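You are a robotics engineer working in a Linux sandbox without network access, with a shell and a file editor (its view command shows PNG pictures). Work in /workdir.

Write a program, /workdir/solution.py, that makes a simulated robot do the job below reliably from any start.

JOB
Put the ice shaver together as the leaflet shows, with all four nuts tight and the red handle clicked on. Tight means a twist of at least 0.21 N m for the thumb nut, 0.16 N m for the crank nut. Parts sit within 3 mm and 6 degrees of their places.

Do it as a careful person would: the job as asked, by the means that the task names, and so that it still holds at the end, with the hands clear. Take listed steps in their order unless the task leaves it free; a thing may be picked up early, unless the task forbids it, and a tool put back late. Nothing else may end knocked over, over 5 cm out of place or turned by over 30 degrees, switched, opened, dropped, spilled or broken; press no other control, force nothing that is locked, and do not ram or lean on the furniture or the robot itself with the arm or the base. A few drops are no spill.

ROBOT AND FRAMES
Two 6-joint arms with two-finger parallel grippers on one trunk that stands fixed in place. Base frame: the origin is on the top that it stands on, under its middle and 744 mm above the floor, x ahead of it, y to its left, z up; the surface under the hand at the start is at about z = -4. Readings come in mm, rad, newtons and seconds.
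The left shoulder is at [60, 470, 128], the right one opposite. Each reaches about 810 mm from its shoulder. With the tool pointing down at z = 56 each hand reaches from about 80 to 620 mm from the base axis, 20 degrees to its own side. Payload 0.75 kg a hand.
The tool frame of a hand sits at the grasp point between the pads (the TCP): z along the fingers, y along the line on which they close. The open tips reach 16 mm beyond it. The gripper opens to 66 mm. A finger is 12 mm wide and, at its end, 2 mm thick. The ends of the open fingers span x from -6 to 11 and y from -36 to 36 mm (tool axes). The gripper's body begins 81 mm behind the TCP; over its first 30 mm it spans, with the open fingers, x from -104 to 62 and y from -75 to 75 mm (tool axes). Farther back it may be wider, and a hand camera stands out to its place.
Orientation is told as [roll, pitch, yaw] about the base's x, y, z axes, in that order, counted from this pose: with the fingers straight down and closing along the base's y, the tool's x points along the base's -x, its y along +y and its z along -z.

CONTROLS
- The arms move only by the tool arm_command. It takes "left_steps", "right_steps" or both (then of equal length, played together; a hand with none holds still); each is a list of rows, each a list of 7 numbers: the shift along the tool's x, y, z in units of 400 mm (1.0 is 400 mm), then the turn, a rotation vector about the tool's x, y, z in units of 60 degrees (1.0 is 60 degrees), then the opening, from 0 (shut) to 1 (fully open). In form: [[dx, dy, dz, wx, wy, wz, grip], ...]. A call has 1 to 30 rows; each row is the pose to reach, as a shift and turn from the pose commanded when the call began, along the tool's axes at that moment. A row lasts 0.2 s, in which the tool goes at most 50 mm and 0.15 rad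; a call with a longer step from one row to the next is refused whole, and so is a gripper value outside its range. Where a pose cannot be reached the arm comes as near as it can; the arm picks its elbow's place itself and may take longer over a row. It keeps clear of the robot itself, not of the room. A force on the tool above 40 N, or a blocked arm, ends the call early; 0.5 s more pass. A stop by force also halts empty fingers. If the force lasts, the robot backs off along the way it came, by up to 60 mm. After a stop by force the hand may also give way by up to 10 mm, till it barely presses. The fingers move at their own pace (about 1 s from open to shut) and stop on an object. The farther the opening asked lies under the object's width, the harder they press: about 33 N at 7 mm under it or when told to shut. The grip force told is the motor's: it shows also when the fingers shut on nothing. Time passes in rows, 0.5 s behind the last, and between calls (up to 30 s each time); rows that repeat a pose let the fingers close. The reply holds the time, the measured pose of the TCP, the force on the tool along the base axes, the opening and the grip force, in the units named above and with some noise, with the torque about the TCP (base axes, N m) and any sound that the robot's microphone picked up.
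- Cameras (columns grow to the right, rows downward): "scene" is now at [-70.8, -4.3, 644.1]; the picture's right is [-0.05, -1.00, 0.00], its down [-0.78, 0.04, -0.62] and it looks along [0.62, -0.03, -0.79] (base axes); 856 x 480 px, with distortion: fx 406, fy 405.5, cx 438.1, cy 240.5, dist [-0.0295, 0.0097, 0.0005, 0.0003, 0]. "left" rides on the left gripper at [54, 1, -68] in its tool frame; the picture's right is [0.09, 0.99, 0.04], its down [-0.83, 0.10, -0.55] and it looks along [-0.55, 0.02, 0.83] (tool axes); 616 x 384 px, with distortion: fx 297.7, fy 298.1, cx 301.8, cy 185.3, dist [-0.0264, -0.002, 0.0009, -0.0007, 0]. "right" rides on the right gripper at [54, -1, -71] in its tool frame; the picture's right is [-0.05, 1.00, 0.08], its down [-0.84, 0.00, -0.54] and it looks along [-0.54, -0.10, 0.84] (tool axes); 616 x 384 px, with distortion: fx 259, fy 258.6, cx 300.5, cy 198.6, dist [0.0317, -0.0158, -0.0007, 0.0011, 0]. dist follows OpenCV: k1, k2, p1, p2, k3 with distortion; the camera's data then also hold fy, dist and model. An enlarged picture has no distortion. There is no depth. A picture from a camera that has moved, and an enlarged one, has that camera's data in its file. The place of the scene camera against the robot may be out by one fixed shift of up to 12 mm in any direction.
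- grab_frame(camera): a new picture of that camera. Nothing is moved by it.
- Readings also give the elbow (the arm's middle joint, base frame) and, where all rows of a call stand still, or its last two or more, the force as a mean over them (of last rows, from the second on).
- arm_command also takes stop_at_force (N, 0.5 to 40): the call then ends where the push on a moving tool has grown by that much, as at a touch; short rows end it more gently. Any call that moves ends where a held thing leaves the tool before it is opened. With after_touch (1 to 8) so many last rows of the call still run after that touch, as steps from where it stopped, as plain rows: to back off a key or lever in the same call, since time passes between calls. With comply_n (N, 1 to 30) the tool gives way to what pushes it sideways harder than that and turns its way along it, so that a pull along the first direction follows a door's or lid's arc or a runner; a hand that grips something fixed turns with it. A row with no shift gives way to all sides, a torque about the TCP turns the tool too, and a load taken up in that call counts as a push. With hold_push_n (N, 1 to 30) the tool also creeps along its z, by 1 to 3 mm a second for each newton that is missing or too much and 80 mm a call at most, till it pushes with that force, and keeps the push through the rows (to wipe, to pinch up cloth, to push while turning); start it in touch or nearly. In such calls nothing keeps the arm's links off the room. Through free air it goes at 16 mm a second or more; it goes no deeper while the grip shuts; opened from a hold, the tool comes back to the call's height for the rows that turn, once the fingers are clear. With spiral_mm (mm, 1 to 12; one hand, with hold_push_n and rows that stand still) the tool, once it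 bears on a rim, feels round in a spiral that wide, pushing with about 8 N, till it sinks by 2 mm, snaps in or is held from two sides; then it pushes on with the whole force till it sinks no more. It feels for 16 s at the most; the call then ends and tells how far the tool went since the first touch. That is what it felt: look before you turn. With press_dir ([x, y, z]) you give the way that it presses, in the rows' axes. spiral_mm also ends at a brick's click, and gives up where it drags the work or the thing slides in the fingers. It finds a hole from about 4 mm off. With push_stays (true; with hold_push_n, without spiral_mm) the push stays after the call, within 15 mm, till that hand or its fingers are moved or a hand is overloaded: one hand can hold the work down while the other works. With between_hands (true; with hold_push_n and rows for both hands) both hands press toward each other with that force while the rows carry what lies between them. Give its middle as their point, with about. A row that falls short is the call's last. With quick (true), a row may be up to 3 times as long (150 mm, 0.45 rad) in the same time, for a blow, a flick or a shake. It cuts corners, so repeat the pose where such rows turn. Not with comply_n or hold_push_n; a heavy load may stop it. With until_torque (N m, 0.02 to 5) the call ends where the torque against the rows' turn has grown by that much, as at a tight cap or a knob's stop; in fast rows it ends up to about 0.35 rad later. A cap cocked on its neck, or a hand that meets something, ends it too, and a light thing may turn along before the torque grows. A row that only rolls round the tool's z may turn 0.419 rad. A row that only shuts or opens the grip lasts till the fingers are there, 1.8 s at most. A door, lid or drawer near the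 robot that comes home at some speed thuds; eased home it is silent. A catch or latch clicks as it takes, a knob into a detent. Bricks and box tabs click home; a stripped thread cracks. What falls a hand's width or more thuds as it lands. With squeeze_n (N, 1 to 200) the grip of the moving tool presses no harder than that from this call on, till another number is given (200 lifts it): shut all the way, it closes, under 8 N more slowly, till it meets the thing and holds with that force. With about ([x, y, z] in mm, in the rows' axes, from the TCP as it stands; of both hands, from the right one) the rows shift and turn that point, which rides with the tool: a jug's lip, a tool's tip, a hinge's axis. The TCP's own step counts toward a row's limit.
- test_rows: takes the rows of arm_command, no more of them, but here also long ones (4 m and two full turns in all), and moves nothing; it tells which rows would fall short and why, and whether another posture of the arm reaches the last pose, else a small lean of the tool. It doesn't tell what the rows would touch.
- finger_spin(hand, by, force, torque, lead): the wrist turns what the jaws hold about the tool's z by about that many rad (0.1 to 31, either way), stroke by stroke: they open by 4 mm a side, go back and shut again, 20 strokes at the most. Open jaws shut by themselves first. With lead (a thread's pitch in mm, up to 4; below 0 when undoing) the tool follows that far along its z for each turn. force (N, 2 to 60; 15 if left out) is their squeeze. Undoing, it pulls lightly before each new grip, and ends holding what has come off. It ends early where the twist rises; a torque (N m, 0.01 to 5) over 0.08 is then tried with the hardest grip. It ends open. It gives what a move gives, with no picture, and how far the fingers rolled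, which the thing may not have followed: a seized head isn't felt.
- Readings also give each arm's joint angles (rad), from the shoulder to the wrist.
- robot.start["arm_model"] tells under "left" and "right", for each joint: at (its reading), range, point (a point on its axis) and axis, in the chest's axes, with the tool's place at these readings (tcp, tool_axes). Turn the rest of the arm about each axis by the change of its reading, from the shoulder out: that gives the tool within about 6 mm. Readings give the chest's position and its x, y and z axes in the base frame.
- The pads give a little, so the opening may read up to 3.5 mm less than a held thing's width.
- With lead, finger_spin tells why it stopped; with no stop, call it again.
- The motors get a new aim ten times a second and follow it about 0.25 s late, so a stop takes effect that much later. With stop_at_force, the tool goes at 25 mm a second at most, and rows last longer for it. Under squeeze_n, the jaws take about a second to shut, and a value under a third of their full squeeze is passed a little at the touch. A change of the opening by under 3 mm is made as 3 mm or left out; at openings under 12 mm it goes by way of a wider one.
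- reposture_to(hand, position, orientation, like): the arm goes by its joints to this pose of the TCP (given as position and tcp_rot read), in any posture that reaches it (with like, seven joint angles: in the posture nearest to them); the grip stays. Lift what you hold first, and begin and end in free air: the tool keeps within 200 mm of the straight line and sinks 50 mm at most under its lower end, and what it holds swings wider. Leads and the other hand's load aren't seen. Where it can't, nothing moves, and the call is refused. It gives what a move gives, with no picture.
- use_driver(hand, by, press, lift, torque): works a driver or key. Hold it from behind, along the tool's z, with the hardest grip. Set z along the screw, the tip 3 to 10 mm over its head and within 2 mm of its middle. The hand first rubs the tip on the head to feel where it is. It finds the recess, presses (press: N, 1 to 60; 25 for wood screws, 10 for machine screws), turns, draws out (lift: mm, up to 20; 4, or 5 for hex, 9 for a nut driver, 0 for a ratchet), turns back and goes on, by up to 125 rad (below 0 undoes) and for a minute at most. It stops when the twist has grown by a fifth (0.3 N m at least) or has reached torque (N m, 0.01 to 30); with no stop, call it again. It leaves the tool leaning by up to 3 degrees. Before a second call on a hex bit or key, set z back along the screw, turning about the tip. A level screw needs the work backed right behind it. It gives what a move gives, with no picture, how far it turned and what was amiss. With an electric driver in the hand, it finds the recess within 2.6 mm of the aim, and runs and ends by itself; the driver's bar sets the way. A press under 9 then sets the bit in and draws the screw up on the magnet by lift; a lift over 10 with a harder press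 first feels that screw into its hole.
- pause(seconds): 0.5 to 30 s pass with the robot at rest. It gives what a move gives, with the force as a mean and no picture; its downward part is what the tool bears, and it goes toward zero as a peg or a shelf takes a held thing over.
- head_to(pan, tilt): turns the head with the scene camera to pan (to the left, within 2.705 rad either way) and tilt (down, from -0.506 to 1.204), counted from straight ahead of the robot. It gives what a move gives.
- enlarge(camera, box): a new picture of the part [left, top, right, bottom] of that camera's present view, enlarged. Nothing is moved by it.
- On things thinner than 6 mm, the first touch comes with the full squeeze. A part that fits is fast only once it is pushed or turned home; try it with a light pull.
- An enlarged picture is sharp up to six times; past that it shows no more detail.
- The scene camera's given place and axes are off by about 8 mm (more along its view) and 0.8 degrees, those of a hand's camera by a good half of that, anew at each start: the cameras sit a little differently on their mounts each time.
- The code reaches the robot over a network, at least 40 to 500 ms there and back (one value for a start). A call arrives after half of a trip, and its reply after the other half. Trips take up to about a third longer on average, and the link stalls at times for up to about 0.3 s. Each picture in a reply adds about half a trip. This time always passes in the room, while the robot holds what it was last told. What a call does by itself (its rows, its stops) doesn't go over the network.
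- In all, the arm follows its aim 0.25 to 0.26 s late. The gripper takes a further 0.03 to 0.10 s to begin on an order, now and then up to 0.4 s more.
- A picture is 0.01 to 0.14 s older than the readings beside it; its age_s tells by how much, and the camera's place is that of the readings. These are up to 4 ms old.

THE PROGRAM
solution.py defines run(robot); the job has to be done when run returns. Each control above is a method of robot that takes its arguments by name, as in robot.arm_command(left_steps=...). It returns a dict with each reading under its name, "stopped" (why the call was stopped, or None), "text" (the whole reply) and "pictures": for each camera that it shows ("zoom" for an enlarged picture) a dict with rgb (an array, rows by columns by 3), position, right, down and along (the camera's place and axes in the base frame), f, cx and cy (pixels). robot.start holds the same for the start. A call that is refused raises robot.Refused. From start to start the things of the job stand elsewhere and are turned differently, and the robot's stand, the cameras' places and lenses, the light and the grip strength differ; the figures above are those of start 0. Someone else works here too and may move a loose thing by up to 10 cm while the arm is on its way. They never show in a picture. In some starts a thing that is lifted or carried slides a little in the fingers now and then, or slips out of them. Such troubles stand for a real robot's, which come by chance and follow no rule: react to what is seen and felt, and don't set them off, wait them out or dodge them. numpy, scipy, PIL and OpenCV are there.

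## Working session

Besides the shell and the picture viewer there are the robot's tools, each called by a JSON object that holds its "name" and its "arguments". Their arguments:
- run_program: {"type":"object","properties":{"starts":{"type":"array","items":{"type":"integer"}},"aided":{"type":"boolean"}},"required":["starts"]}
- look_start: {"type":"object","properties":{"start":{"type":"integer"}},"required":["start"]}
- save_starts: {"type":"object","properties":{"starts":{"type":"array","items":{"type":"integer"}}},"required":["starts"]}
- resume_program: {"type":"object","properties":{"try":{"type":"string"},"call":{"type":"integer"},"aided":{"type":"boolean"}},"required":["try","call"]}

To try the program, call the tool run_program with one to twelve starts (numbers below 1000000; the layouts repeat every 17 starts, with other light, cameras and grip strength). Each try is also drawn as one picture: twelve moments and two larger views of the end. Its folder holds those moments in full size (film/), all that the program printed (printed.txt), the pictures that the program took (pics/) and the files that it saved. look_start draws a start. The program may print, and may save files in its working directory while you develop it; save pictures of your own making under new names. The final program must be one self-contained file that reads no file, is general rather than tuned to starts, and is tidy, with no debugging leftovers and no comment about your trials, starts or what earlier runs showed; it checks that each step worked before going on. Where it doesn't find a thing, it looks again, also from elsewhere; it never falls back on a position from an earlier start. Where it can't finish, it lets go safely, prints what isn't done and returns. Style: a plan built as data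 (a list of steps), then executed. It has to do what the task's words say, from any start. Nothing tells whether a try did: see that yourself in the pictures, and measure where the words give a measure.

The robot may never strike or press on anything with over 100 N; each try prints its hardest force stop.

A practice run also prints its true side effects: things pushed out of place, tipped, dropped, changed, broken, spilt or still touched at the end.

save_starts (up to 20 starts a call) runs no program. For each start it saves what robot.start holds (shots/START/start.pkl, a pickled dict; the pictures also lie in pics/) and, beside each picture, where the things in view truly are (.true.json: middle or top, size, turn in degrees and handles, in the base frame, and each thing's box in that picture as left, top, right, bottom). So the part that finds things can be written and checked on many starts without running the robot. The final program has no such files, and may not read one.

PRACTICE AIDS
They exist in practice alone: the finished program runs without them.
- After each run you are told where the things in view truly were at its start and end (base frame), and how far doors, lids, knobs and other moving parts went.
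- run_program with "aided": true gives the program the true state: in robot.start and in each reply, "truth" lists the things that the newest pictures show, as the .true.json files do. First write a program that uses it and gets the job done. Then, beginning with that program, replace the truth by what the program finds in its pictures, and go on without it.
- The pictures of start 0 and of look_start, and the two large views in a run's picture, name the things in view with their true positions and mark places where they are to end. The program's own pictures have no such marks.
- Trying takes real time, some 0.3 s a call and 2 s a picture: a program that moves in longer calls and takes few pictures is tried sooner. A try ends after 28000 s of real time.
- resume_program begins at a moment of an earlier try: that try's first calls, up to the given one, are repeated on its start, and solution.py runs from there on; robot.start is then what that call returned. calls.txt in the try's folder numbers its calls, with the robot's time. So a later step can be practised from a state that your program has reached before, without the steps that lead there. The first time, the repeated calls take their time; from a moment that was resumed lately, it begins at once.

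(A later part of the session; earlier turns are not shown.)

```bash
cd /workdir && ls && wc -l src/* exp/* dev/*.sh dev/*.py && cat src/10_geometry.py src/20_shapes.py
```

```text
dev
exp
pics
runs
shots
solution.py
src
start0
   97 src/10_geometry.py
  135 src/20_shapes.py
   88 src/25_parts.py
  251 src/30_vision.py
  319 src/40_arms.py
  125 src/50_bench.py
  435 src/60_handling.py
   40 exp/e1.py
   53 exp/harness.py
    7 exp/r.py
   18 exp/survey_log.py
    3 dev/build.sh
    2 dev/last.sh
   30 dev/an1.py
   28 dev/an2.py
   23 dev/an3.py
   64 dev/cal.py
   55 dev/fing.py
    9 dev/mont.py
    7 dev/ov.py
   16 dev/sv.py
    3 dev/t.py
   44 dev/tools.py
   50 dev/x0.py
 1902 total
"""Assembles the ice shaver with two arms, guided by shape models fitted to the camera pictures."""

from collections import namedtuple
from itertools import product

import cv2
import numpy as np
from scipy.ndimage import label, maximum_filter
from scipy.spatial import ConvexHull
from scipy.spatial.transform import Rotation

# ---------------------------------------------------------------- geometry

UP = np.array([0.0, 0.0, 1.0])
DOWN = np.diag([-1.0, 1.0, -1.0])


def pose(p=(0, 0, 0), R=None):
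    T = np.eye(4)
    T[:3, 3] = p
    if R is not None:
        T[:3, :3] = R
    return T


def turn(vector):
    return cv2.Rodrigues(np.array(vector, float))[0]


def turn_vector(R):
    return Rotation.from_matrix(R[:3, :3]).as_rotvec()


def inverse(T):
    return pose(-T[:3, :3].T @ T[:3, 3], T[:3, :3].T)


def carry(T, points):
    return np.asarray(points, float) @ T[:3, :3].T + T[:3, 3]


def step_pose(step):
    return pose(step[:3], turn(step[3:]))


def step_between(A, B):
    """Shift and turn from pose A to pose B, in A's axes."""
    D = inverse(A) @ B
    return np.r_[D[:3, 3], turn_vector(D)]


def upright(p, yaw=0.0):
    return pose(p, turn(UP * yaw))


def yaw_of(T):
    return np.arctan2(T[1, 0], T[0, 0])


def lean_of(T):
    return np.arccos(np.clip(T[2, 2], -1, 1))


def wrap(angle, period=2 * np.pi):
    return (angle + period / 2) % period - period / 2


def norm(v):
    return np.linalg.norm(v, axis=-1)


def unit(v):
    return v / (norm(v)[..., None] + 1e-12)


class Frame:
    """A pose that rides on another frame, or on the room."""

    def __init__(self, T, parent=None):
        self.T, self.parent = T, parent

    def world(self):
        return self.T if self.parent is None else self.parent.world() @ self.T

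    def chain(self):
        return [self] + ([] if self.parent is None else self.parent.chain())

    def attach(self, parent):
        T = self.world()
        self.T = T if parent is None else inverse(parent.world()) @ T
        self.parent = parent

    @property
    def p(self):
        return self.world()[:3, 3].copy()


# ---------------------------------------------------------------- shapes

class Shape:
    """The edges that a part shows and the solids with which it hides others (mm, at nominal size)."""

    def __init__(self, opaque=True):
        self.rings, self.walls, self.lines, self.domes = [], [], [], []
        self.tubes, self.blocks = [], []
        self.opaque = opaque
        self.corners, self.ball = np.zeros((0, 3)), (np.zeros(3), 0.0)

    def enclose(self, corners):
        self.corners = np.vstack([self.corners, corners])
        middle = (self.corners.min(0) + self.corners.max(0)) / 2
        self.ball = middle, norm(self.corners - middle).max()
        return self

    def ring(self, r, z, at=(0, 0)):
        self.rings.append((*at, r, z))
        return self

    def wall(self, r0, z0, r1, z1, at=(0, 0)):
        self.walls.append((*at, r0, z0, r1, z1))
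        return self

    def solid(self, r, z0, z1, bore=0, at=(0, 0)):
        self.tubes.append((*at, bore, r, z0, z1))
        return self.enclose(np.vstack([circle(12) * r + (*at, z) for z in (z0, z1)]))

    def drum(self, r, z0, z1, bore=0, at=(0, 0)):
        return self.ring(r, z0, at).ring(r, z1, at).wall(r, z0, r, z1, at).solid(r, z0, z1, bore, at)

    def pin(self, r, z0, z1, at=(0, 0)):
        """A drum with a chamfered top."""
        return self.ring(r, z0, at).ring(r - 0.7, z1, at).wall(r, z0, r, z1 - 1, at).solid(r, z0, z1 - 0.7, 0, at)

    def dome(self, r, z, bend, low, high):
        """A rounded shoulder: an arc of radius bend about (r, z), between two slopes, turned about the axis."""
        self.domes.append((r, z, bend, low, high))
        return self

    def line(self, a, b):
        self.lines.append((np.array(a, float), np.array(b, float)))
        return self

    def block(self, corners):
        self.blocks.append(np.unique(ConvexHull(corners).equations.round(6), axis=0))
        return self.enclose(corners)

    def outline(self, eye, gap):
        """Points and tangents of all edges and silhouettes, as seen from eye, about gap apart."""
        pieces = []

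        def straight(a, b):
            n = max(int(norm(b - a) / gap), 1)
            pieces.append((a + np.outer((np.arange(n) + 0.5) / n, b - a), np.tile(unit(b - a), (n, 1))))

        def round_about(r):
            return circle(max(int(2 * np.pi * r / gap), 10))

        for x, y, r, z in self.rings:
            out = round_about(r)
            pieces.append((out * r + (x, y, z), np.c_[-out[:, 1], out[:, 0], out[:, 2]]))
        for x, y, r0, z0, r1, z1 in self.walls:
            d = eye - (x, y, z0)
            reach = (r0 + (r1 - r0) / (z1 - z0) * d[2]) / max(norm(d[:2]), 1e-6)
            for side in (-1, 1):
                if abs(reach) < 0.95:
                    a = np.arctan2(d[1], d[0]) + side * np.arccos(reach)
                    out = np.array([np.cos(a), np.sin(a), 0])
                    straight(out * r0 + (x, y, z0), out * r1 + (x, y, z1))
                else:
                    pieces.append((np.zeros((0, 3)), np.zeros((0, 3))))
        for a, b in self.lines:
            straight(a, b)
        for r, z, bend, low, high in self.domes:
            out = round_about(8 * (r + bend))
            d = eye - (out * r + UP * z)
            across, height = (d * out).sum(1), d[:, 2]
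            spread = np.arccos(np.minimum(bend / np.hypot(across, height), 1))
            slope = np.concatenate([wrap(np.arctan2(height, across) + s * spread) for s in (-1, 1)])
            out = np.vstack([out, out])
            normal = out * np.cos(slope)[:, None] + np.outer(np.sin(slope), UP)
            P = out * r + UP * z + bend * normal
            way = np.cumsum(np.minimum(norm(P - np.roll(P, 1, 0)), gap)) // gap
            keep = (slope > low) & (slope < high) & (way != np.roll(way, 1))
            pieces.append((P[keep], unit(np.cross(normal, eye - P))[keep]))
        edge = np.concatenate([np.full(len(P), i) for i, (P, _) in enumerate(pieces)])
        return np.vstack([P for P, _ in pieces]), np.vstack([t for _, t in pieces]), edge

    def hides(self, P, eye, shrink=0.25):
        """Which of the points lie behind or inside this shape."""
        d = eye - P
        hidden = np.zeros(len(P), bool)
        rise = np.where(np.abs(d[:, 2]) < 1e-6, 1e-6, d[:, 2])
        flat = d[:, 0] ** 2 + d[:, 1] ** 2 + 1e-9
        for x, y, bore, r, z0, z1 in self.tubes:
            ta, tb = (z0 + shrink - P[:, 2]) / rise, (z1 - shrink - P[:, 2]) / rise
            t0, t1 = np.maximum(np.minimum(ta, tb), 0), np.minimum(np.maximum(ta, tb), 1)
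            px, py = P[:, 0] - x, P[:, 1] - y
            b, c = px * d[:, 0] + py * d[:, 1], px * px + py * py
            near, first, last = ((flat * t + 2 * b) * t + c for t in (np.clip(-b / flat, t0, t1), t0, t1))
            inner = (bore + shrink) ** 2 if bore else -1
            hidden |= (t0 < t1) & (near < (r - shrink) ** 2) & (np.maximum(first, last) > inner)
        for planes in self.blocks:
            outside, rate = P @ planes[:, :3].T + planes[:, 3] + shrink, d @ planes[:, :3].T + 1e-12
            t = -outside / rate
            hidden |= np.where(rate < 0, t, 0).max(1).clip(0) < np.where(rate > 0, t, 1).min(1).clip(None, 1)
        return hidden

    def distance(self, P):
        """How far each point lies outside the shape."""
        least = np.full(len(P), np.inf)
        for x, y, bore, r, z0, z1 in self.tubes:
            radius = np.hypot(P[:, 0] - x, P[:, 1] - y)
            across = np.maximum(radius - r, bore - radius) if bore else radius - r
            height = np.maximum(P[:, 2] - z1, z0 - P[:, 2])
            least = np.minimum(least, np.hypot(across.clip(0), height.clip(0)) + np.maximum(across, height).clip(None, 0))
        for planes in self.blocks:
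            least = np.minimum(least, (P @ planes[:, :3].T + planes[:, 3]).max(1))
        return least

    def points(self):
        return np.vstack([self.outline(np.array(eye), 6.0)[0] for eye in ((500.0, 0, 20), (0, 500.0, 20))])


def circle(count):
    a = np.linspace(0, 2 * np.pi, count, endpoint=False)
    return np.c_[np.cos(a), np.sin(a), 0 * a]


def box(xs, ys, zs):
    return np.array([(x, y, z) for x in xs for y in ys for z in zs], float)
```

```bash
cd /workdir && cat src/25_parts.py
```

```text
# ---------------------------------------------------------------- the parts (mm, at nominal size)

ROD_CIRCLE = 74.0
ROD_ANGLES = np.radians([90, 210, 330])
RODS = [(ROD_CIRCLE * np.cos(a), ROD_CIRCLE * np.sin(a)) for a in ROD_ANGLES]
PIN = (75.0, 0.0)
TRAY = 8.0


def base_shape():
    shape = Shape().solid(94, 0, 12).solid(91, 0, 15).dome(91.1, 11, 4, -0.1, 1.5)
    shape.drum(34, 15, 20, 30.5).ring(29.5, 18).ring(29.5, 15).solid(31, 14, 18, 29.5)
    for at in RODS:
        shape.wall(3.9, 15, 3.9, 115, at).solid(3.9, 12, 116, 0, at)
        shape.ring(3.9, 15, at).ring(3.9, 104.3, at).ring(2.95, 116.8, at)
    return shape


def deck_shape():
    shape = Shape().drum(46, 0, 8, 23).ring(23, 8).ring(23, 0).drum(34, 8, 26, 29.7).ring(31.5, 26).ring(29.7, 8)
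    for a, at in zip(ROD_ANGLES, RODS):
        T = upright((0, 0, 0), a)
        shape.drum(14, 0, 8, 4.7, at).ring(4.7, 8, at).block(carry(T, box((40, 66), (-11, 11), (0, 8.6))))
        for y in (-11, 11):
            for z in (0, 8):
                shape.line(*carry(T, [(45, y, z), (65, y, z)]))
    return shape


def crank_shape():
    shape = Shape().drum(12, 0, 20, 4.5).ring(4.4, 20).pin(3.3, 10, 28, PIN).block(box((10, 83), (-7, 7), (2, 10)))
    for y, z in ((6.8, 2.3), (6.8, 9.8)):
        shape.line((11, -y, z), (82, -y, z)).line((11, y, z), (82, y, z)).line((76 + y, -6, z), (76 + y, 6, z))
    return shape


def cup_shape():
    shape = Shape().ring(30.2, 52).ring(29.4, 52).wall(28.2, 2, 30.2, 52).dome(26.2, 2, 2, -1.5, 0)
    return shape.solid(27, 0, 1.5).solid(28.2, 1, 20, 27.5).solid(28.9, 19, 37, 28.2).solid(29.6, 36, 52, 28.95)


def chamber_shape():
    return Shape(opaque=False).ring(28.7, 2).ring(29, 61.6).ring(25.2, 61.5).wall(29, 2, 29, 62).solid(29, 0, 62, 25.3)


def handle_shape():
    shape = Shape().ring(8.8, 0).wall(8.8, 0, 8.8, 22).solid(8.8, 0, 40).solid(12, 26, 38)
    return shape.dome(3, 32.9, 10.5, 0, 1.3).dome(7.4, 26.5, 6, -1.1, 0)


def nut_shape(bore):
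    return Shape().drum(13.8, 0, 15, bore).ring(bore, 15)


SHAPES = {
    "base": base_shape(),
    "cup": cup_shape(),
    "leg": Shape().drum(10, 0, 80, 4.5).ring(4.5, 78.5),
    "deck": deck_shape(),
    "thumb nut": nut_shape(4.25),
    "disc": Shape().drum(29, 0, 3).drum(5.95, 3, 15.1),
    "chamber": chamber_shape(),
    "pusher": Shape().drum(24.25, 7.9, 13.4).pin(7, 13.4, 84).pin(4.35, 84, 101.7).pin(2.8, 101.7, 112.8),
    "head": Shape().drum(29, 6.7, 22, 10).drum(24.8, 1.8, 6.7, 10).ring(11.5, 22).ring(10.3, 20.5),
    "bush": Shape().drum(15, 13, 23, 7.3).drum(9.9, 1, 13, 7.3).ring(7.3, 23),
    "crank": crank_shape(),
    "crank nut": nut_shape(3.25),
    "handle": handle_shape(),
}

Looks = namedtuple("Looks", "count colour patch level period")
LOOKS = {
    "base": Looks(1, "teal", (55, 15), 0, 120),
    "cup": Looks(1, None, (0, 0), TRAY, 0),
    "leg": Looks(3, "pale", (8, 80), TRAY, 0),
    "deck": Looks(1, "teal", (40, 8), TRAY, 120),
    "thumb nut": Looks(3, "yellow", (10, 15), TRAY, 0),
    "disc": Looks(1, "pale", (25, 3), TRAY, 0),
    "chamber": Looks(1, None, (0, 0), TRAY, 0),
    "pusher": Looks(1, "pale", (18, 13), TRAY + 3, 0),
    "head": Looks(1, "teal", (20, 22), TRAY, 0),
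    "bush": Looks(1, "yellow", (11, 23), TRAY, 0),
    "crank": Looks(1, "pale", (8, 20), TRAY + 7, 360),
    "crank nut": Looks(1, "black", (10, 15), TRAY, 0),
    "handle": Looks(1, "red", (8, 32), TRAY, 0),
}
```

```bash
cd /workdir && cat src/30_vision.py
```

```text
# ---------------------------------------------------------------- pictures

class Body(Frame):
    """A shape at a pose; size is its scale against the nominal one."""

    def __init__(self, shape, T, size=1.0, parent=None):
        super().__init__(T, parent)
        self.shape, self.size = shape, size

    @property
    def middle(self):
        return self.to_world(self.shape.ball[0])

    def may_hide(self, other, eye):
        a, b = self.middle - eye, other.middle - eye
        reach = sum(np.arcsin(min(body.shape.ball[1] * body.size / norm(d), 1)) for body, d in ((self, a), (other, b)))
        return a @ b > np.cos(reach) * norm(a) * norm(b)

    def to_world(self, points):
        return carry(self.world(), np.asarray(points, float) * self.size)

    def to_own(self, points):
        return carry(inverse(self.world()), points) / self.size


def camera_pose(picture):
    axes = np.array([picture["right"], picture["down"], picture["along"]], float).T
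    return pose(picture["position"], Rotation.from_matrix(axes).as_matrix())


class View:
    """A picture with its lens, taken from a camera frame."""

    def __init__(self, picture, camera):
        self.camera = camera
        self.rgb = np.asarray(picture["rgb"], np.float32)
        self.smooth = cv2.GaussianBlur(self.rgb, (0, 0), 0.8)
        self.f = np.array([picture["f"], picture.get("fy", picture["f"])], float)
        self.centre = np.array([picture["cx"], picture["cy"]], float)
        self.dist = np.array(picture.get("dist", np.zeros(5)), float)
        self.limits = np.array(self.rgb.shape[1::-1])
        self.fields = {}

    def project(self, points):
        c = carry(inverse(self.camera.world()), points)
        depth = np.maximum(c[..., 2], 1.0)
        x, y = np.clip(c[..., 0] / depth, -1.7, 1.7), np.clip(c[..., 1] / depth, -1.2, 1.2)
        if self.dist.any():
            k1, k2, p1, p2, k3 = self.dist
            r2 = np.minimum(x * x + y * y, 2.8)
            gain = 1 + r2 * (k1 + r2 * (k2 + r2 * k3))
            x, y = (x * gain + 2 * p1 * x * y + p2 * (r2 + 2 * x * x),
                    y * gain + p1 * (r2 + 2 * y * y) + 2 * p2 * x * y)
        return np.stack([x, y], -1) * self.f + self.centre

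    def inside(self, pixels, margin=3):
        return ((pixels > margin) & (pixels < self.limits - 1 - margin)).all(-1)

    def pixel_size(self, point):
        return max(carry(inverse(self.camera.world()), point)[2], 60.0) / self.f[0]

    def edges(self, body, hiders, gap=4.0):
        """The body's visible edge points, their pixels and their normals in the picture."""
        eye = self.camera.p
        P, tangent, edge = body.shape.outline(body.to_own(eye), gap * self.pixel_size(body.to_world(UP * 20)))
        P, tangent = body.to_world(P), tangent @ body.world()[:3, :3].T
        u = self.project(P)
        seen = np.flatnonzero(self.inside(u))
        for other in hiders:
            if len(seen) and other.shape.opaque and other.may_hide(body, eye):
                seen = seen[~other.shape.hides(other.to_own(P[seen]), other.to_own(eye))]
        P, u = P[seen], u[seen]
        along = unit(self.project(P + 0.05 * tangent[seen]) - u)
        return P, u, np.c_[-along[:, 1], along[:, 0]], edge[seen]

    def direction_field(self, blur):
        """Edge direction at each pixel as a doubled-angle vector, of length near 1 on a clear edge."""
        blur = round(blur, 1)
        if blur not in self.fields:
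            image = cv2.GaussianBlur(self.rgb, (0, 0), 1.0)
            gx, gy = (cv2.Sobel(image, cv2.CV_32F, i, 1 - i, scale=0.125) for i in (1, 0))
            xx, xy, yy = (gx * gx).sum(2), (gx * gy).sum(2), (gy * gy).sum(2)
            power = xx + yy
            floor = 3 * np.median(power) + 2 + 0.5 * cv2.GaussianBlur(power, (0, 0), 2.5)
            field = np.dstack([xx - yy, 2 * xy]) / (power + floor)[..., None]
            self.fields[blur] = cv2.GaussianBlur(field, (0, 0), blur) * np.hypot(1, blur / 1.6)
        return self.fields[blur]

    def agreement(self, pixels, normals, blur):
        """How well the picture's edges run as told at these pixels, from -1 to 1."""
        index = np.rint(pixels).astype(int)
        field = self.direction_field(blur)[index[..., 1].clip(0, self.limits[1] - 1),
                                           index[..., 0].clip(0, self.limits[0] - 1)]
        nx, ny = normals[..., 0], normals[..., 1]
        return (field[..., 0] * (nx * nx - ny * ny) + field[..., 1] * 2 * nx * ny) * self.inside(pixels, 0)

    def crossings(self, pixels, normals, reach):
        """Offsets along each normal at which the picture has an edge, and how clear each one is."""
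        offsets = np.arange(-reach - 2, reach + 2.1, 1.0)
        line = pixels[:, None] + offsets[:, None] * normals[:, None]
        side = np.c_[-normals[:, 1], normals[:, 0]][:, None]
        left, mid, right = (cv2.remap(self.smooth, (line + k * side).astype(np.float32), None, cv2.INTER_LINEAR,
                                      borderMode=cv2.BORDER_REPLICATE) for k in (-1.5, 0, 1.5))
        profile = (left + mid + right) / 3
        slope = norm(profile[:, 2:] - profile[:, :-2]) / 2
        before, here, after = slope[:, :-2], slope[:, 1:-1], slope[:, 2:]
        askew = norm(right - left)[:, 2:-2] / 3
        peak = (here > before) & (here >= after)
        shift = np.where(peak, 0.5 * (after - before) / np.maximum(2 * here - before - after, 1e-6), 0)
        return offsets[2:-2] + shift, peak * here ** 2 / (here ** 2 + 4 * askew ** 2 + 3.0 ** 2) * (here > 1.2)

    def colour(self, points):
        u = np.rint(self.project(points)).astype(int).clip(0, self.limits - 1)
        return np.median(self.smooth[u[:, 1], u[:, 0]], 0)


class Loose:
    """A frame that a fit may move, with what is believed of it beforehand."""

    def __init__(self, frame, spread, mean=None):
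        self.frame = frame
        self.mean = frame.T.copy() if mean is None else mean
        spread = np.asarray(spread, float)
        self.weight = np.diag(spread ** -2.0) if spread.ndim == 1 else np.linalg.inv(spread)
        self.covariance = None


class Trace:
    """The edges of one body in one view, with the picture's edges near them."""

    def __init__(self, view, body, hiders, loose, reach):
        self.view, self.body = view, body
        self.P, self.u, self.n, self.edge = view.edges(body, hiders)
        self.count = len(self.P)
        self.match = np.zeros(self.count)
        if not self.count:
            return
        self.offset, self.clear = view.crossings(self.u, self.n, reach)
        pull = np.stack([((view.project(self.P + 0.05 * e) - self.u) * self.n).sum(1) for e in np.eye(3)], 1) / 0.05
        self.J = np.zeros((self.count, 6 * len(loose)))
        for i, item in enumerate(loose):
            sign = (item.frame in body.chain()) - (item.frame in view.camera.chain())
            if sign:
                T = item.frame.world()
                own = pull @ T[:3, :3]
                self.J[:, 6 * i:6 * i + 6] = sign * np.c_[own, np.cross(carry(inverse(T), self.P), own)]
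        self.noise = np.hypot(0.5, 0.15 / view.pixel_size(self.P.mean(0))) * np.sqrt(1 + self.count / 40)

    def targets(self, step, window):
        """Where each point's edge is taken to be, and how much that counts."""
        weight = self.clear * np.exp(-0.5 * ((self.offset - (self.J @ step)[:, None]) / window) ** 2)
        self.match = weight.max(1)
        weight = weight ** 2
        total = weight.sum(1) + 1e-9
        self.found = (weight * self.offset).sum(1) / total
        return self.found, self.match / self.noise ** 2


def fit(sights, loose, windows=(4, 2, 1.2)):
    """Moves the loose frames until the bodies' edges lie on the pictures' edges.

    sights holds (view, bodies, hiders). Returns the last traces by (view, body).
    """
    size = 6 * len(loose)
    for window in windows:
        traces = [Trace(view, body, hiders, loose, int(2.5 * window) + 2)
                  for view, bodies, hiders in sights for body in bodies]
        prior, pull = np.zeros((size, size)), np.zeros(size)
        for i, item in enumerate(loose):
            own = slice(6 * i, 6 * i + 6)
            prior[own, own] = item.weight
            pull[own] = item.weight @ step_between(item.frame.T, item.mean)
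        step = np.zeros(size)
        for _ in range(5):
            H, g = prior.copy(), pull.copy()
            for trace in traces:
                if trace.count:
                    found, weight = trace.targets(step, window)
                    H += trace.J.T @ (trace.J * weight[:, None])
                    g += trace.J.T @ (weight * found)
            step = np.linalg.solve(H, g)
        covariance = np.linalg.inv(H)
        for i, item in enumerate(loose):
            own = slice(6 * i, 6 * i + 6)
            item.frame.T = item.frame.T @ step_pose(step[own])
            item.covariance = covariance[own, own]
    return {(trace.view, trace.body): trace for trace in traces}


def scan(view, body, hiders, reach, grid, yaws=(0.0,), keep=3):
    """The likeliest places of a body, slid level by up to reach and turned by the yaws: (score, pose), best first."""
    start = body.T.copy()
    xs, ys = (np.arange(-r, r + grid / 2, grid) for r in np.broadcast_to(reach, 2))
    shifts = np.stack(np.meshgrid(xs, ys, [0.0], indexing="ij"), -1).astype(np.float32)
    blur = max(0.5 * grid / view.pixel_size(body.p), 0.7)
    scores = np.zeros((len(yaws), len(xs), len(ys)))
    for i, yaw in enumerate(yaws):
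        body.T = pose(start[:3, 3], turn(UP * yaw) @ start[:3, :3])
        P, _, normals, _ = view.edges(body, hiders, 3.0)
        some = slice(None, None, len(P) // 110 + 1)
        if len(P) > 8:
            scores[i] = view.agreement(view.project(P[some] + shifts), normals[some], blur).mean(-1)
    body.T = start
    best = scores.max(0)
    peaks = np.argwhere(best == maximum_filter(best, int(8 / grid) | 1))
    peaks = sorted(peaks, key=lambda k: -best[tuple(k)])[:keep]
    return [(best[i, j], pose(start[:3, 3] + (xs[i], ys[j], 0), turn(UP * yaws[scores[:, i, j].argmax()]) @ start[:3, :3]))
            for i, j in peaks]


def likeliest(sights, T, ranges, keep=1):
    """Tries every shift and turn in the six ranges, about the pose T and along its axes, on the bodies in sight.

    Returns the best of them as transforms of the room.
    """
    steps = np.stack(np.meshgrid(*ranges, indexing="ij"), -1)
    flat = steps.reshape(-1, 6)
    turns = Rotation.from_rotvec(flat[:, 3:] @ T[:3, :3].T).as_matrix()
    shifts = T[:3, 3] - turns @ T[:3, 3] + flat[:, :3] @ T[:3, :3].T
    scores = -0.03 * norm(flat / (np.abs(flat).max(0) + 1e-9))
    for view, bodies, hiders in sights:
        found = [view.edges(body, hiders, 5.0) for body in bodies]
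        P, normals = (np.vstack([item[k] for item in found]) for k in (0, 2))
        some = slice(None, None, len(P) * len(flat) // 3000000 + 1)
        moved = P[some] @ turns.transpose(0, 2, 1) + shifts[:, None]
        scores += view.agreement(view.project(moved), normals[some], 2.0).sum(1) / (len(P[some]) + 20)
    scores = scores.reshape(steps.shape[:-1])
    peaks = sorted(np.flatnonzero(scores == maximum_filter(scores, 3)), key=lambda k: -scores.flat[k])
    return [pose(shifts[k], turns[k]) for k in peaks[:keep]]


def span(reach, step):
    return np.arange(-(reach // step), reach // step + 1) * step


def likeness(views, body, hiders):
    """How well the pictures bear a body out: near 0 where nothing is, about 0.6 where it is."""
    total, count = 0.0, 10
    for view in views:
        _, pixels, normals, _ = view.edges(body, [body, *hiders], 3.0)
        total, count = total + view.agreement(pixels, normals, 0.7).sum(), count + len(pixels)
    return total / count


def quality(traces, body=None):
    """The share of edge points, of one body or of all, that the pictures bear out."""
    match = [trace.match for (_, other), trace in traces.items() if body in (None, other)]
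    match = np.concatenate(match + [np.zeros(3)])
    return match.mean()
```

```bash
cd /workdir && cat src/40_arms.py
```

```text
# ---------------------------------------------------------------- arms

class Trouble(Exception):
    """Something did not go as planned."""


class Lost(Trouble):
    """A part is not where it was believed to be."""


class Camera(Frame):
    def __init__(self, robot, name, T, parent=None):
        super().__init__(T, parent)
        self.robot, self.name = robot, name
        self.picture = robot.start["pictures"][name]
        self.lens = View(self.picture, self)

    def wide(self):
        self.picture = self.robot.grab_frame(camera=self.name)["pictures"][self.name]
        return View(self.picture, self)

    def close(self, centre, half):
        """An enlarged view that spans about half (mm, across and down) to each side of a point."""
        limits = self.lens.limits
        half = np.clip(np.divide(half, self.lens.pixel_size(centre)), 20, limits / 2)
        middle = np.clip(self.lens.project(centre), half, limits - half)
        reply = self.robot.enlarge(camera=self.name, box=np.r_[middle - half, middle + half].round().tolist())
        self.picture = reply["pictures"]["zoom"]
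        return View(self.picture, self)


class Linkage:
    """An arm's joints: swing, lean of the upper arm, elbow bend, forearm roll, wrist bend and tool roll."""

    AXES = np.eye(3)[[2, 1, 1, 2, 1, 2]]
    LOW = np.array([-2.9, -1.5, 0.25, -2.0, 0.25, -2.98])
    HIGH = np.array([2.9, 1.37, 2.8, 2.0, 2.15, 2.98])
    SOFTNESS = np.array([0, 2.1, 2.0, 10, 10, 0]) / 1000

    def __init__(self, start, side):
        model = start["arm_model"][side]
        shoulder, elbow, wrist = np.array(model["point"], float)[[1, 3, 5]]
        self.shoulder = shoulder + start["chest position"]
        self.upper, self.fore, self.tool = norm(elbow - shoulder), norm(wrist - elbow), norm(model["tcp"] - wrist)

    def frames(self, q):
        """The tool's pose, and a point on each joint's axis with that axis."""
        p, R, points, axes = self.shoulder, np.eye(3), [], []
        for axis, angle, length in zip(self.AXES, q, (0, self.upper, self.fore, 0, self.tool, 0)):
            points.append(p)
            axes.append(R @ axis)
            R = R @ turn(axis * angle)
            p = p + length * R[:, 2]
        return pose(p, R), np.array(points), np.array(axes)

    def forward(self, q):
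        return self.frames(q)[0]

    def joints(self, T):
        d = T[:3, 3] - self.tool * T[:3, 2] - self.shoulder
        bend = np.arccos(np.clip((d @ d - self.upper ** 2 - self.fore ** 2) / (2 * self.upper * self.fore), -1, 1))
        swing = np.arctan2(d[1], d[0])
        lean = np.arctan2(norm(d[:2]), d[2]) - np.arctan2(self.fore * np.sin(bend), self.upper + self.fore * np.cos(bend))
        R = (turn(UP * swing) @ turn((0, lean + bend, 0))).T @ T[:3, :3]
        return np.array([swing, lean, bend, np.arctan2(R[1, 2], R[0, 2]), lean_of(R), np.arctan2(R[2, 1], -R[2, 0])])

    def allows(self, q):
        """Whether the joints are within range, with the elbow not stuck out past the side of the bench."""
        outward = self.upper * np.sin(q[1]) * np.sin(q[0]) * np.sign(self.shoulder[1])
        return bool(((q > self.LOW) & (q < self.HIGH)).all()) and outward < 45

    def spine(self, q):
        """Points along the middle of the upper arm and the forearm."""
        points = self.frames(q)[1]
        return np.vstack([np.linspace(points[1], points[2], 8), np.linspace(points[2], points[3], 10)])

    def loads(self, q):
        """The torque of the arm's own weight at each joint (N m)."""
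        _, points, axes = self.frames(q)
        masses = ((2, (points[1] + points[2]) / 2, 0.8), (3, (points[2] + 2 * points[3]) / 3, 0.75),
                  (5, (points[4] + points[5]) / 2, 0.9))
        across = np.cross(axes, UP)
        return 9.81e-3 * sum(kg * ((at - points) * across).sum(1) * (np.arange(6) < n) for n, at, kg in masses)

    def stiction(self, q):
        """How far each moving joint trails its aim."""
        return np.array([4.0, 2 + 1.3 * self.loads(q)[1], 10.0, 2.4, 4.0, 5.2]) / 1000

    def command(self, q):
        """The pose to ask for, so that the arm sags to the joints q."""
        return self.forward(q - self.SOFTNESS * self.loads(q))


FINGERTIP = np.array([3.0, 0.0, 15.5])
OPEN = 66.0
LINK = 45.0
FINGER = np.vstack([box((-3, 9), (-0.5, 2.5), (16.3,)), box((-30, 24), (4, 34), (-60,))])
PALM = [box((-30, 24), (-76, 76), (-112, -79)), box((-30, 24), (-62, 62), (-81, -60)),
        box((-105, 20), (-28, 28), (-140, -80)), box((-35, 35), (-38, 38), (-235, -110))]
LENS = box((38, 68), (-15, 15), (-100, -56))


def finger_shape(side):
    shape = Shape().block(FINGER * (1, side, 1))
    outer, far, near = np.array([(8, 1.5, 15.5), (-1.87, -0.15, 15.5), (8, -0.05, 15.5)])
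    for ends in ((outer, outer + (6.97, 15.26, -35)), (far, far + (-18.2, 5.05, -50)), (far, near), (near, outer)):
        shape.line(*np.multiply(ends, (1, side, 1)))
    return shape


def cloud(corners, gap):
    """Points that fill a convex solid, about gap apart."""
    share = np.linspace(0, 1, 25)[:, None, None, None]
    points = np.vstack([corners, (corners[:, None] * share + corners * (1 - share)).reshape(-1, 3)])
    return points[np.unique((points // gap), axis=0, return_index=True)[1]]


FINGER_POINTS = cloud(FINGER, 5)
PALM_POINTS = np.vstack([cloud(corners, 14) for corners in PALM + [LENS]])


def gripper_points(opening):
    finger = FINGER_POINTS + (0, opening / 2, 0)
    return np.vstack([finger, finger * (1, -1, 1), PALM_POINTS])


class Hand(Frame):
    """An arm with its gripper, at its true pose: the readings, put right by errors that are learnt from pictures."""

    OFFSETS, SAG, TOOL, STAND, DRIFT, SCALE = *(slice(k, k + 6) for k in range(0, 30, 6)), 30
    SPREAD = np.r_[[0.045] * 6, 1e-4, 0.008, 0.008, 0.03, 0.03, 1e-4, [3] * 3, [0.015] * 3, [8] * 3, [0.015] * 3,
                   [0.7] * 3, [0.003] * 3, 0.025]
    PLAY = np.diag(np.r_[[0.25] * 3, [0.001] * 3] ** 2)

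    def __init__(self, robot, side, head):
        super().__init__(np.eye(4))
        self.robot, self.side, self.head = robot, side, head
        self.linkage = Linkage(robot.start, side)
        self.errors, self.covariance = np.zeros(len(self.SPREAD)), np.diag(self.SPREAD ** 2)
        self.mount = inverse(self.told(robot.start)) @ camera_pose(robot.start["pictures"][side])
        self.camera = Camera(robot, side, self.mount.copy(), self)
        self.fingers = [Body(finger_shape(sign), np.eye(4), parent=self) for sign in (1, -1)]
        palm = Shape()
        for corners in PALM:
            palm.block(corners)
        self.forearm = Body(Shape().solid(LINK, -self.linkage.fore, 30), np.eye(4), parent=self)
        self.bodies = self.fingers + [Body(shape, np.eye(4), parent=self) for shape in (palm, Shape().block(LENS))]
        self.bodies.append(self.forearm)
        self.q = self.aim = self.linkage.joints(self.told(robot.start))
        self.opening, self.held, self.aim_known = OPEN, None, True
        self.read(robot.start)

    def told(self, reply):
        return pose(reply[self.side + "_position"], Rotation.from_euler("xyz", reply[self.side + "_tcp_rot"]).as_matrix() @ DOWN)

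    def read(self, reply):
        self.reply = reply
        self.width = reply[self.side + "_grip_width"]
        self.force, self.torque = (np.array(reply[self.side + name], float) for name in ("_wrist_force", "_torque"))
        for finger, sign in zip(self.fingers, (1, -1)):
            finger.T = pose((0, sign * self.width / 2, 0))
        self.moved_to(self.told(reply))

    def moved_to(self, told):
        q = self.linkage.joints(told)
        kept = np.ones(len(self.errors))
        kept[self.DRIFT] = np.exp(-norm(q - self.q) / 0.6)
        self.errors *= kept
        self.covariance = self.covariance * np.outer(kept, kept) + np.diag((1 - kept ** 2) * self.SPREAD ** 2)
        self.q, self.T = q, self.predict(q, self.errors)
        self.forearm.T = pose(-UP * self.linkage.tool, turn(-UP * q[5]) @ turn((0, -q[4], 0)))

    def predict(self, q, errors):
        arm = self.linkage.forward(q + errors[self.OFFSETS] + errors[self.SAG] * self.linkage.loads(q))
        T = step_pose(errors[self.STAND]) @ arm @ step_pose(errors[self.TOOL] + errors[self.DRIFT])
        T[:3, 3] += errors[self.SCALE] * (carry(T, self.camera.T[:3, 3]) - self.head.p)
        return T

    def joints_for(self, T):
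        """The joint readings at which the tool truly has this pose."""
        errors, T = self.errors, T.copy()
        T[:3, 3] -= errors[self.SCALE] / (1 + errors[self.SCALE]) * (carry(T, self.camera.T[:3, 3]) - self.head.p)
        arm = inverse(step_pose(errors[self.STAND])) @ T @ inverse(step_pose(errors[self.TOOL] + errors[self.DRIFT]))
        q = level = self.linkage.joints(arm) - errors[self.OFFSETS]
        for _ in range(2):
            q = level - errors[self.SAG] * self.linkage.loads(q)
        return q

    def belief(self):
        """This hand as a loose frame for a fit."""
        self.rates = np.stack([step_between(self.T, self.predict(self.q, self.errors + nudge)) / 1e-5
                               for nudge in np.eye(len(self.errors)) * 1e-5], 1)
        return Loose(self, self.rates @ self.covariance @ self.rates.T + self.PLAY)

    def learn(self, belief):
        """Takes in where a fit has put this hand."""
        gain = self.covariance @ self.rates.T @ belief.weight
        self.errors = self.errors + gain @ step_between(belief.mean, self.T)
        self.covariance = self.covariance - gain @ (np.linalg.inv(belief.weight) - belief.covariance) @ gain.T
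        self.errors[self.DRIFT] += step_between(self.predict(self.q, self.errors), self.T)
        self.T = self.predict(self.q, self.errors)

    def view(self, centre=None, half=None):
        view = self.camera.wide() if centre is None else self.camera.close(centre, half)
        self.moved_to(camera_pose(self.camera.picture) @ inverse(self.mount))
        return view

    def send(self, aims, **options):
        """Plays joint aims as rows. Returns why the robot stopped early, if it did."""
        for first in range(0, len(aims), 20):
            origin, chunk = self.linkage.command(self.aim), aims[first:first + 20]
            steps = np.array([step_between(origin, self.linkage.command(q)) for q in chunk])
            rows = np.c_[steps[:, :3] / 400, steps[:, 3:] / np.radians(60), np.full(len(chunk), self.opening / OPEN)]
            self.read(self.robot.arm_command(**{self.side + "_steps": rows.tolist()}, **options))
            stopped = self.reply["stopped"] or ("short by" in self.reply["text"] and "out of reach")
            if stopped:
                self.aim, self.aim_known = self.q, False
                return stopped
            self.aim = chunk[-1]
        return None

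    def follow(self, path, **options):
        """Moves the joints along a path, with each aim led by as much as friction holds the joint back."""
        lead, extreme, aims = self.aim - self.q, self.q, []
        for q in path:
            stiction = self.linkage.stiction(q)
            way = np.sign(q - extreme) * (np.abs(q - extreme) > 0.15 * stiction)
            lead = np.where(way != 0, way * stiction, lead)
            extreme = np.where(way != 0, q, extreme)
            aims.append(q + lead)
        return self.send(aims, **options)

    def straight(self, goal, pace, start=None):
        """A joint path along a straight line, pace (mm) to a row."""
        start = self.T if start is None else start
        step = step_between(start, goal)
        count = int(max(norm(step[:3]) / pace, norm(step[3:]) / 0.09)) + 1
        return [self.joints_for(start @ step_pose(step * (k + 1) / count)) for k in range(count)]

    def swing(self, start, end):
        """A path on which all joints turn evenly."""
        poses = [self.linkage.forward(q) for q in np.linspace(start, end, 9)]
        steps = np.array([step_between(a, b) for a, b in zip(poses, poses[1:])])
        count = int(8 * max(norm(steps[:, :3]).max() / 28, norm(steps[:, 3:]).max() / 0.1)) + 1
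        return list(np.linspace(start, end, count + 1)[1:])

    def go(self, path):
        if not all(self.linkage.allows(q) for q in path[-1:]):
            raise Trouble(f"the {self.side} arm does not reach there")
        stopped = self.follow(path)
        if stopped:
            raise Trouble(f"the {self.side} arm stopped: {stopped}")

    def line_to(self, goal, pace=12.0):
        self.go(self.straight(goal, pace))

    def glide(self, goal, pace=10.0):
        """A slow move in free air, whose end also shows how far the robot's aim is from where it was believed."""
        start, path = self.q, self.straight(goal, pace)
        self.go(path)
        moved = np.abs(self.q - start) > 0.6 * self.linkage.stiction(start)
        self.aim = self.aim + 0.3 * moved * np.clip(self.q - path[-1], -0.012, 0.012)

    def rise(self, height, pace=12.0):
        self.line_to(pose(UP * height) @ self.T, pace)

    def sink(self, depth, pace=6.0):
        """Goes straight down, and tells by how much the fingertips fell short."""
        goal = pose(-UP * depth) @ self.T
        self.line_to(goal, pace)
        return (carry(self.T, FINGERTIP) - carry(goal, FINGERTIP))[2]

    def ease(self):
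        """Stops pressing on whatever the hand touches."""
        self.send([self.q + 0.2 * np.clip(self.aim - self.q, -0.01, 0.01)])

    def wrist_for(self, q, goal, point):
        """The joints q with the wrist set so that a point of the tool lies plumb over its place in the goal pose."""
        T = self.predict(q, self.errors)
        miss = np.r_[(carry(goal, point) - carry(T, point))[:2], turn_vector(goal @ inverse(T))[2]]
        told, points, axes = self.linkage.frames(q)
        rates = np.c_[np.cross(axes, carry(told, point) - points)[:, :2], axes[:, 2]][3:].T
        return q + np.r_[0, 0, 0, np.linalg.solve(rates, miss).clip(-0.05, 0.05)]

    def trim(self, goal, point, within=0.5):
        """Lines a point of the tool up with the goal by the wrist, while friction holds the large joints still."""
        for _ in range(4):
            if norm((carry(goal, point) - carry(self.T, point))[:2]) > within:
                aim = self.wrist_for(self.q, goal, point)
                aim += np.clip(aim - self.q, -0.001, 0.001)
                self.send([aim + (0, 0.006, 0, 0, 0, 0), aim])

    def dip(self, goal, point, depth):
        """Lowers a trimmed tool a little by the shoulder alone, and tells by how much it fell short."""
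        height = carry(self.T, point)[2]
        lean = depth / norm((carry(self.T, point) - self.linkage.shoulder)[:2])
        lead = self.linkage.stiction(self.q) * (0, 1, 0, 0, 0, 0)
        shares = np.linspace(0, 1, int(depth / 4) + 2)
        self.send([self.wrist_for(self.q + (0, lean * share, 0, 0, 0, 0), goal, point) + lead for share in shares])
        return carry(self.T, point)[2] - height + depth

    def twisting(self):
        """The torque against a clockwise turn of the tool."""
        return -self.torque @ self.linkage.forward(self.q)[:3, 2]

    def grip(self, opening, squeeze=200):
        self.opening = float(np.clip(opening, 0, OPEN))
        self.send([self.aim], squeeze_n=squeeze)

    def take_aim(self):
        """After a stop the robot's own aim is unknown; a small move to and fro in free air shows it."""
        if not self.aim_known:
            start, lags = self.aim, []
            for aim in (start + 3 * self.linkage.stiction(start) * (1, -1, -1, -1, 1, 1), start):
                self.send(self.swing(self.aim, aim) + [aim])
                lags.append(self.aim - self.q)
            self.aim, self.aim_known = self.aim - np.mean(lags, 0), True
```

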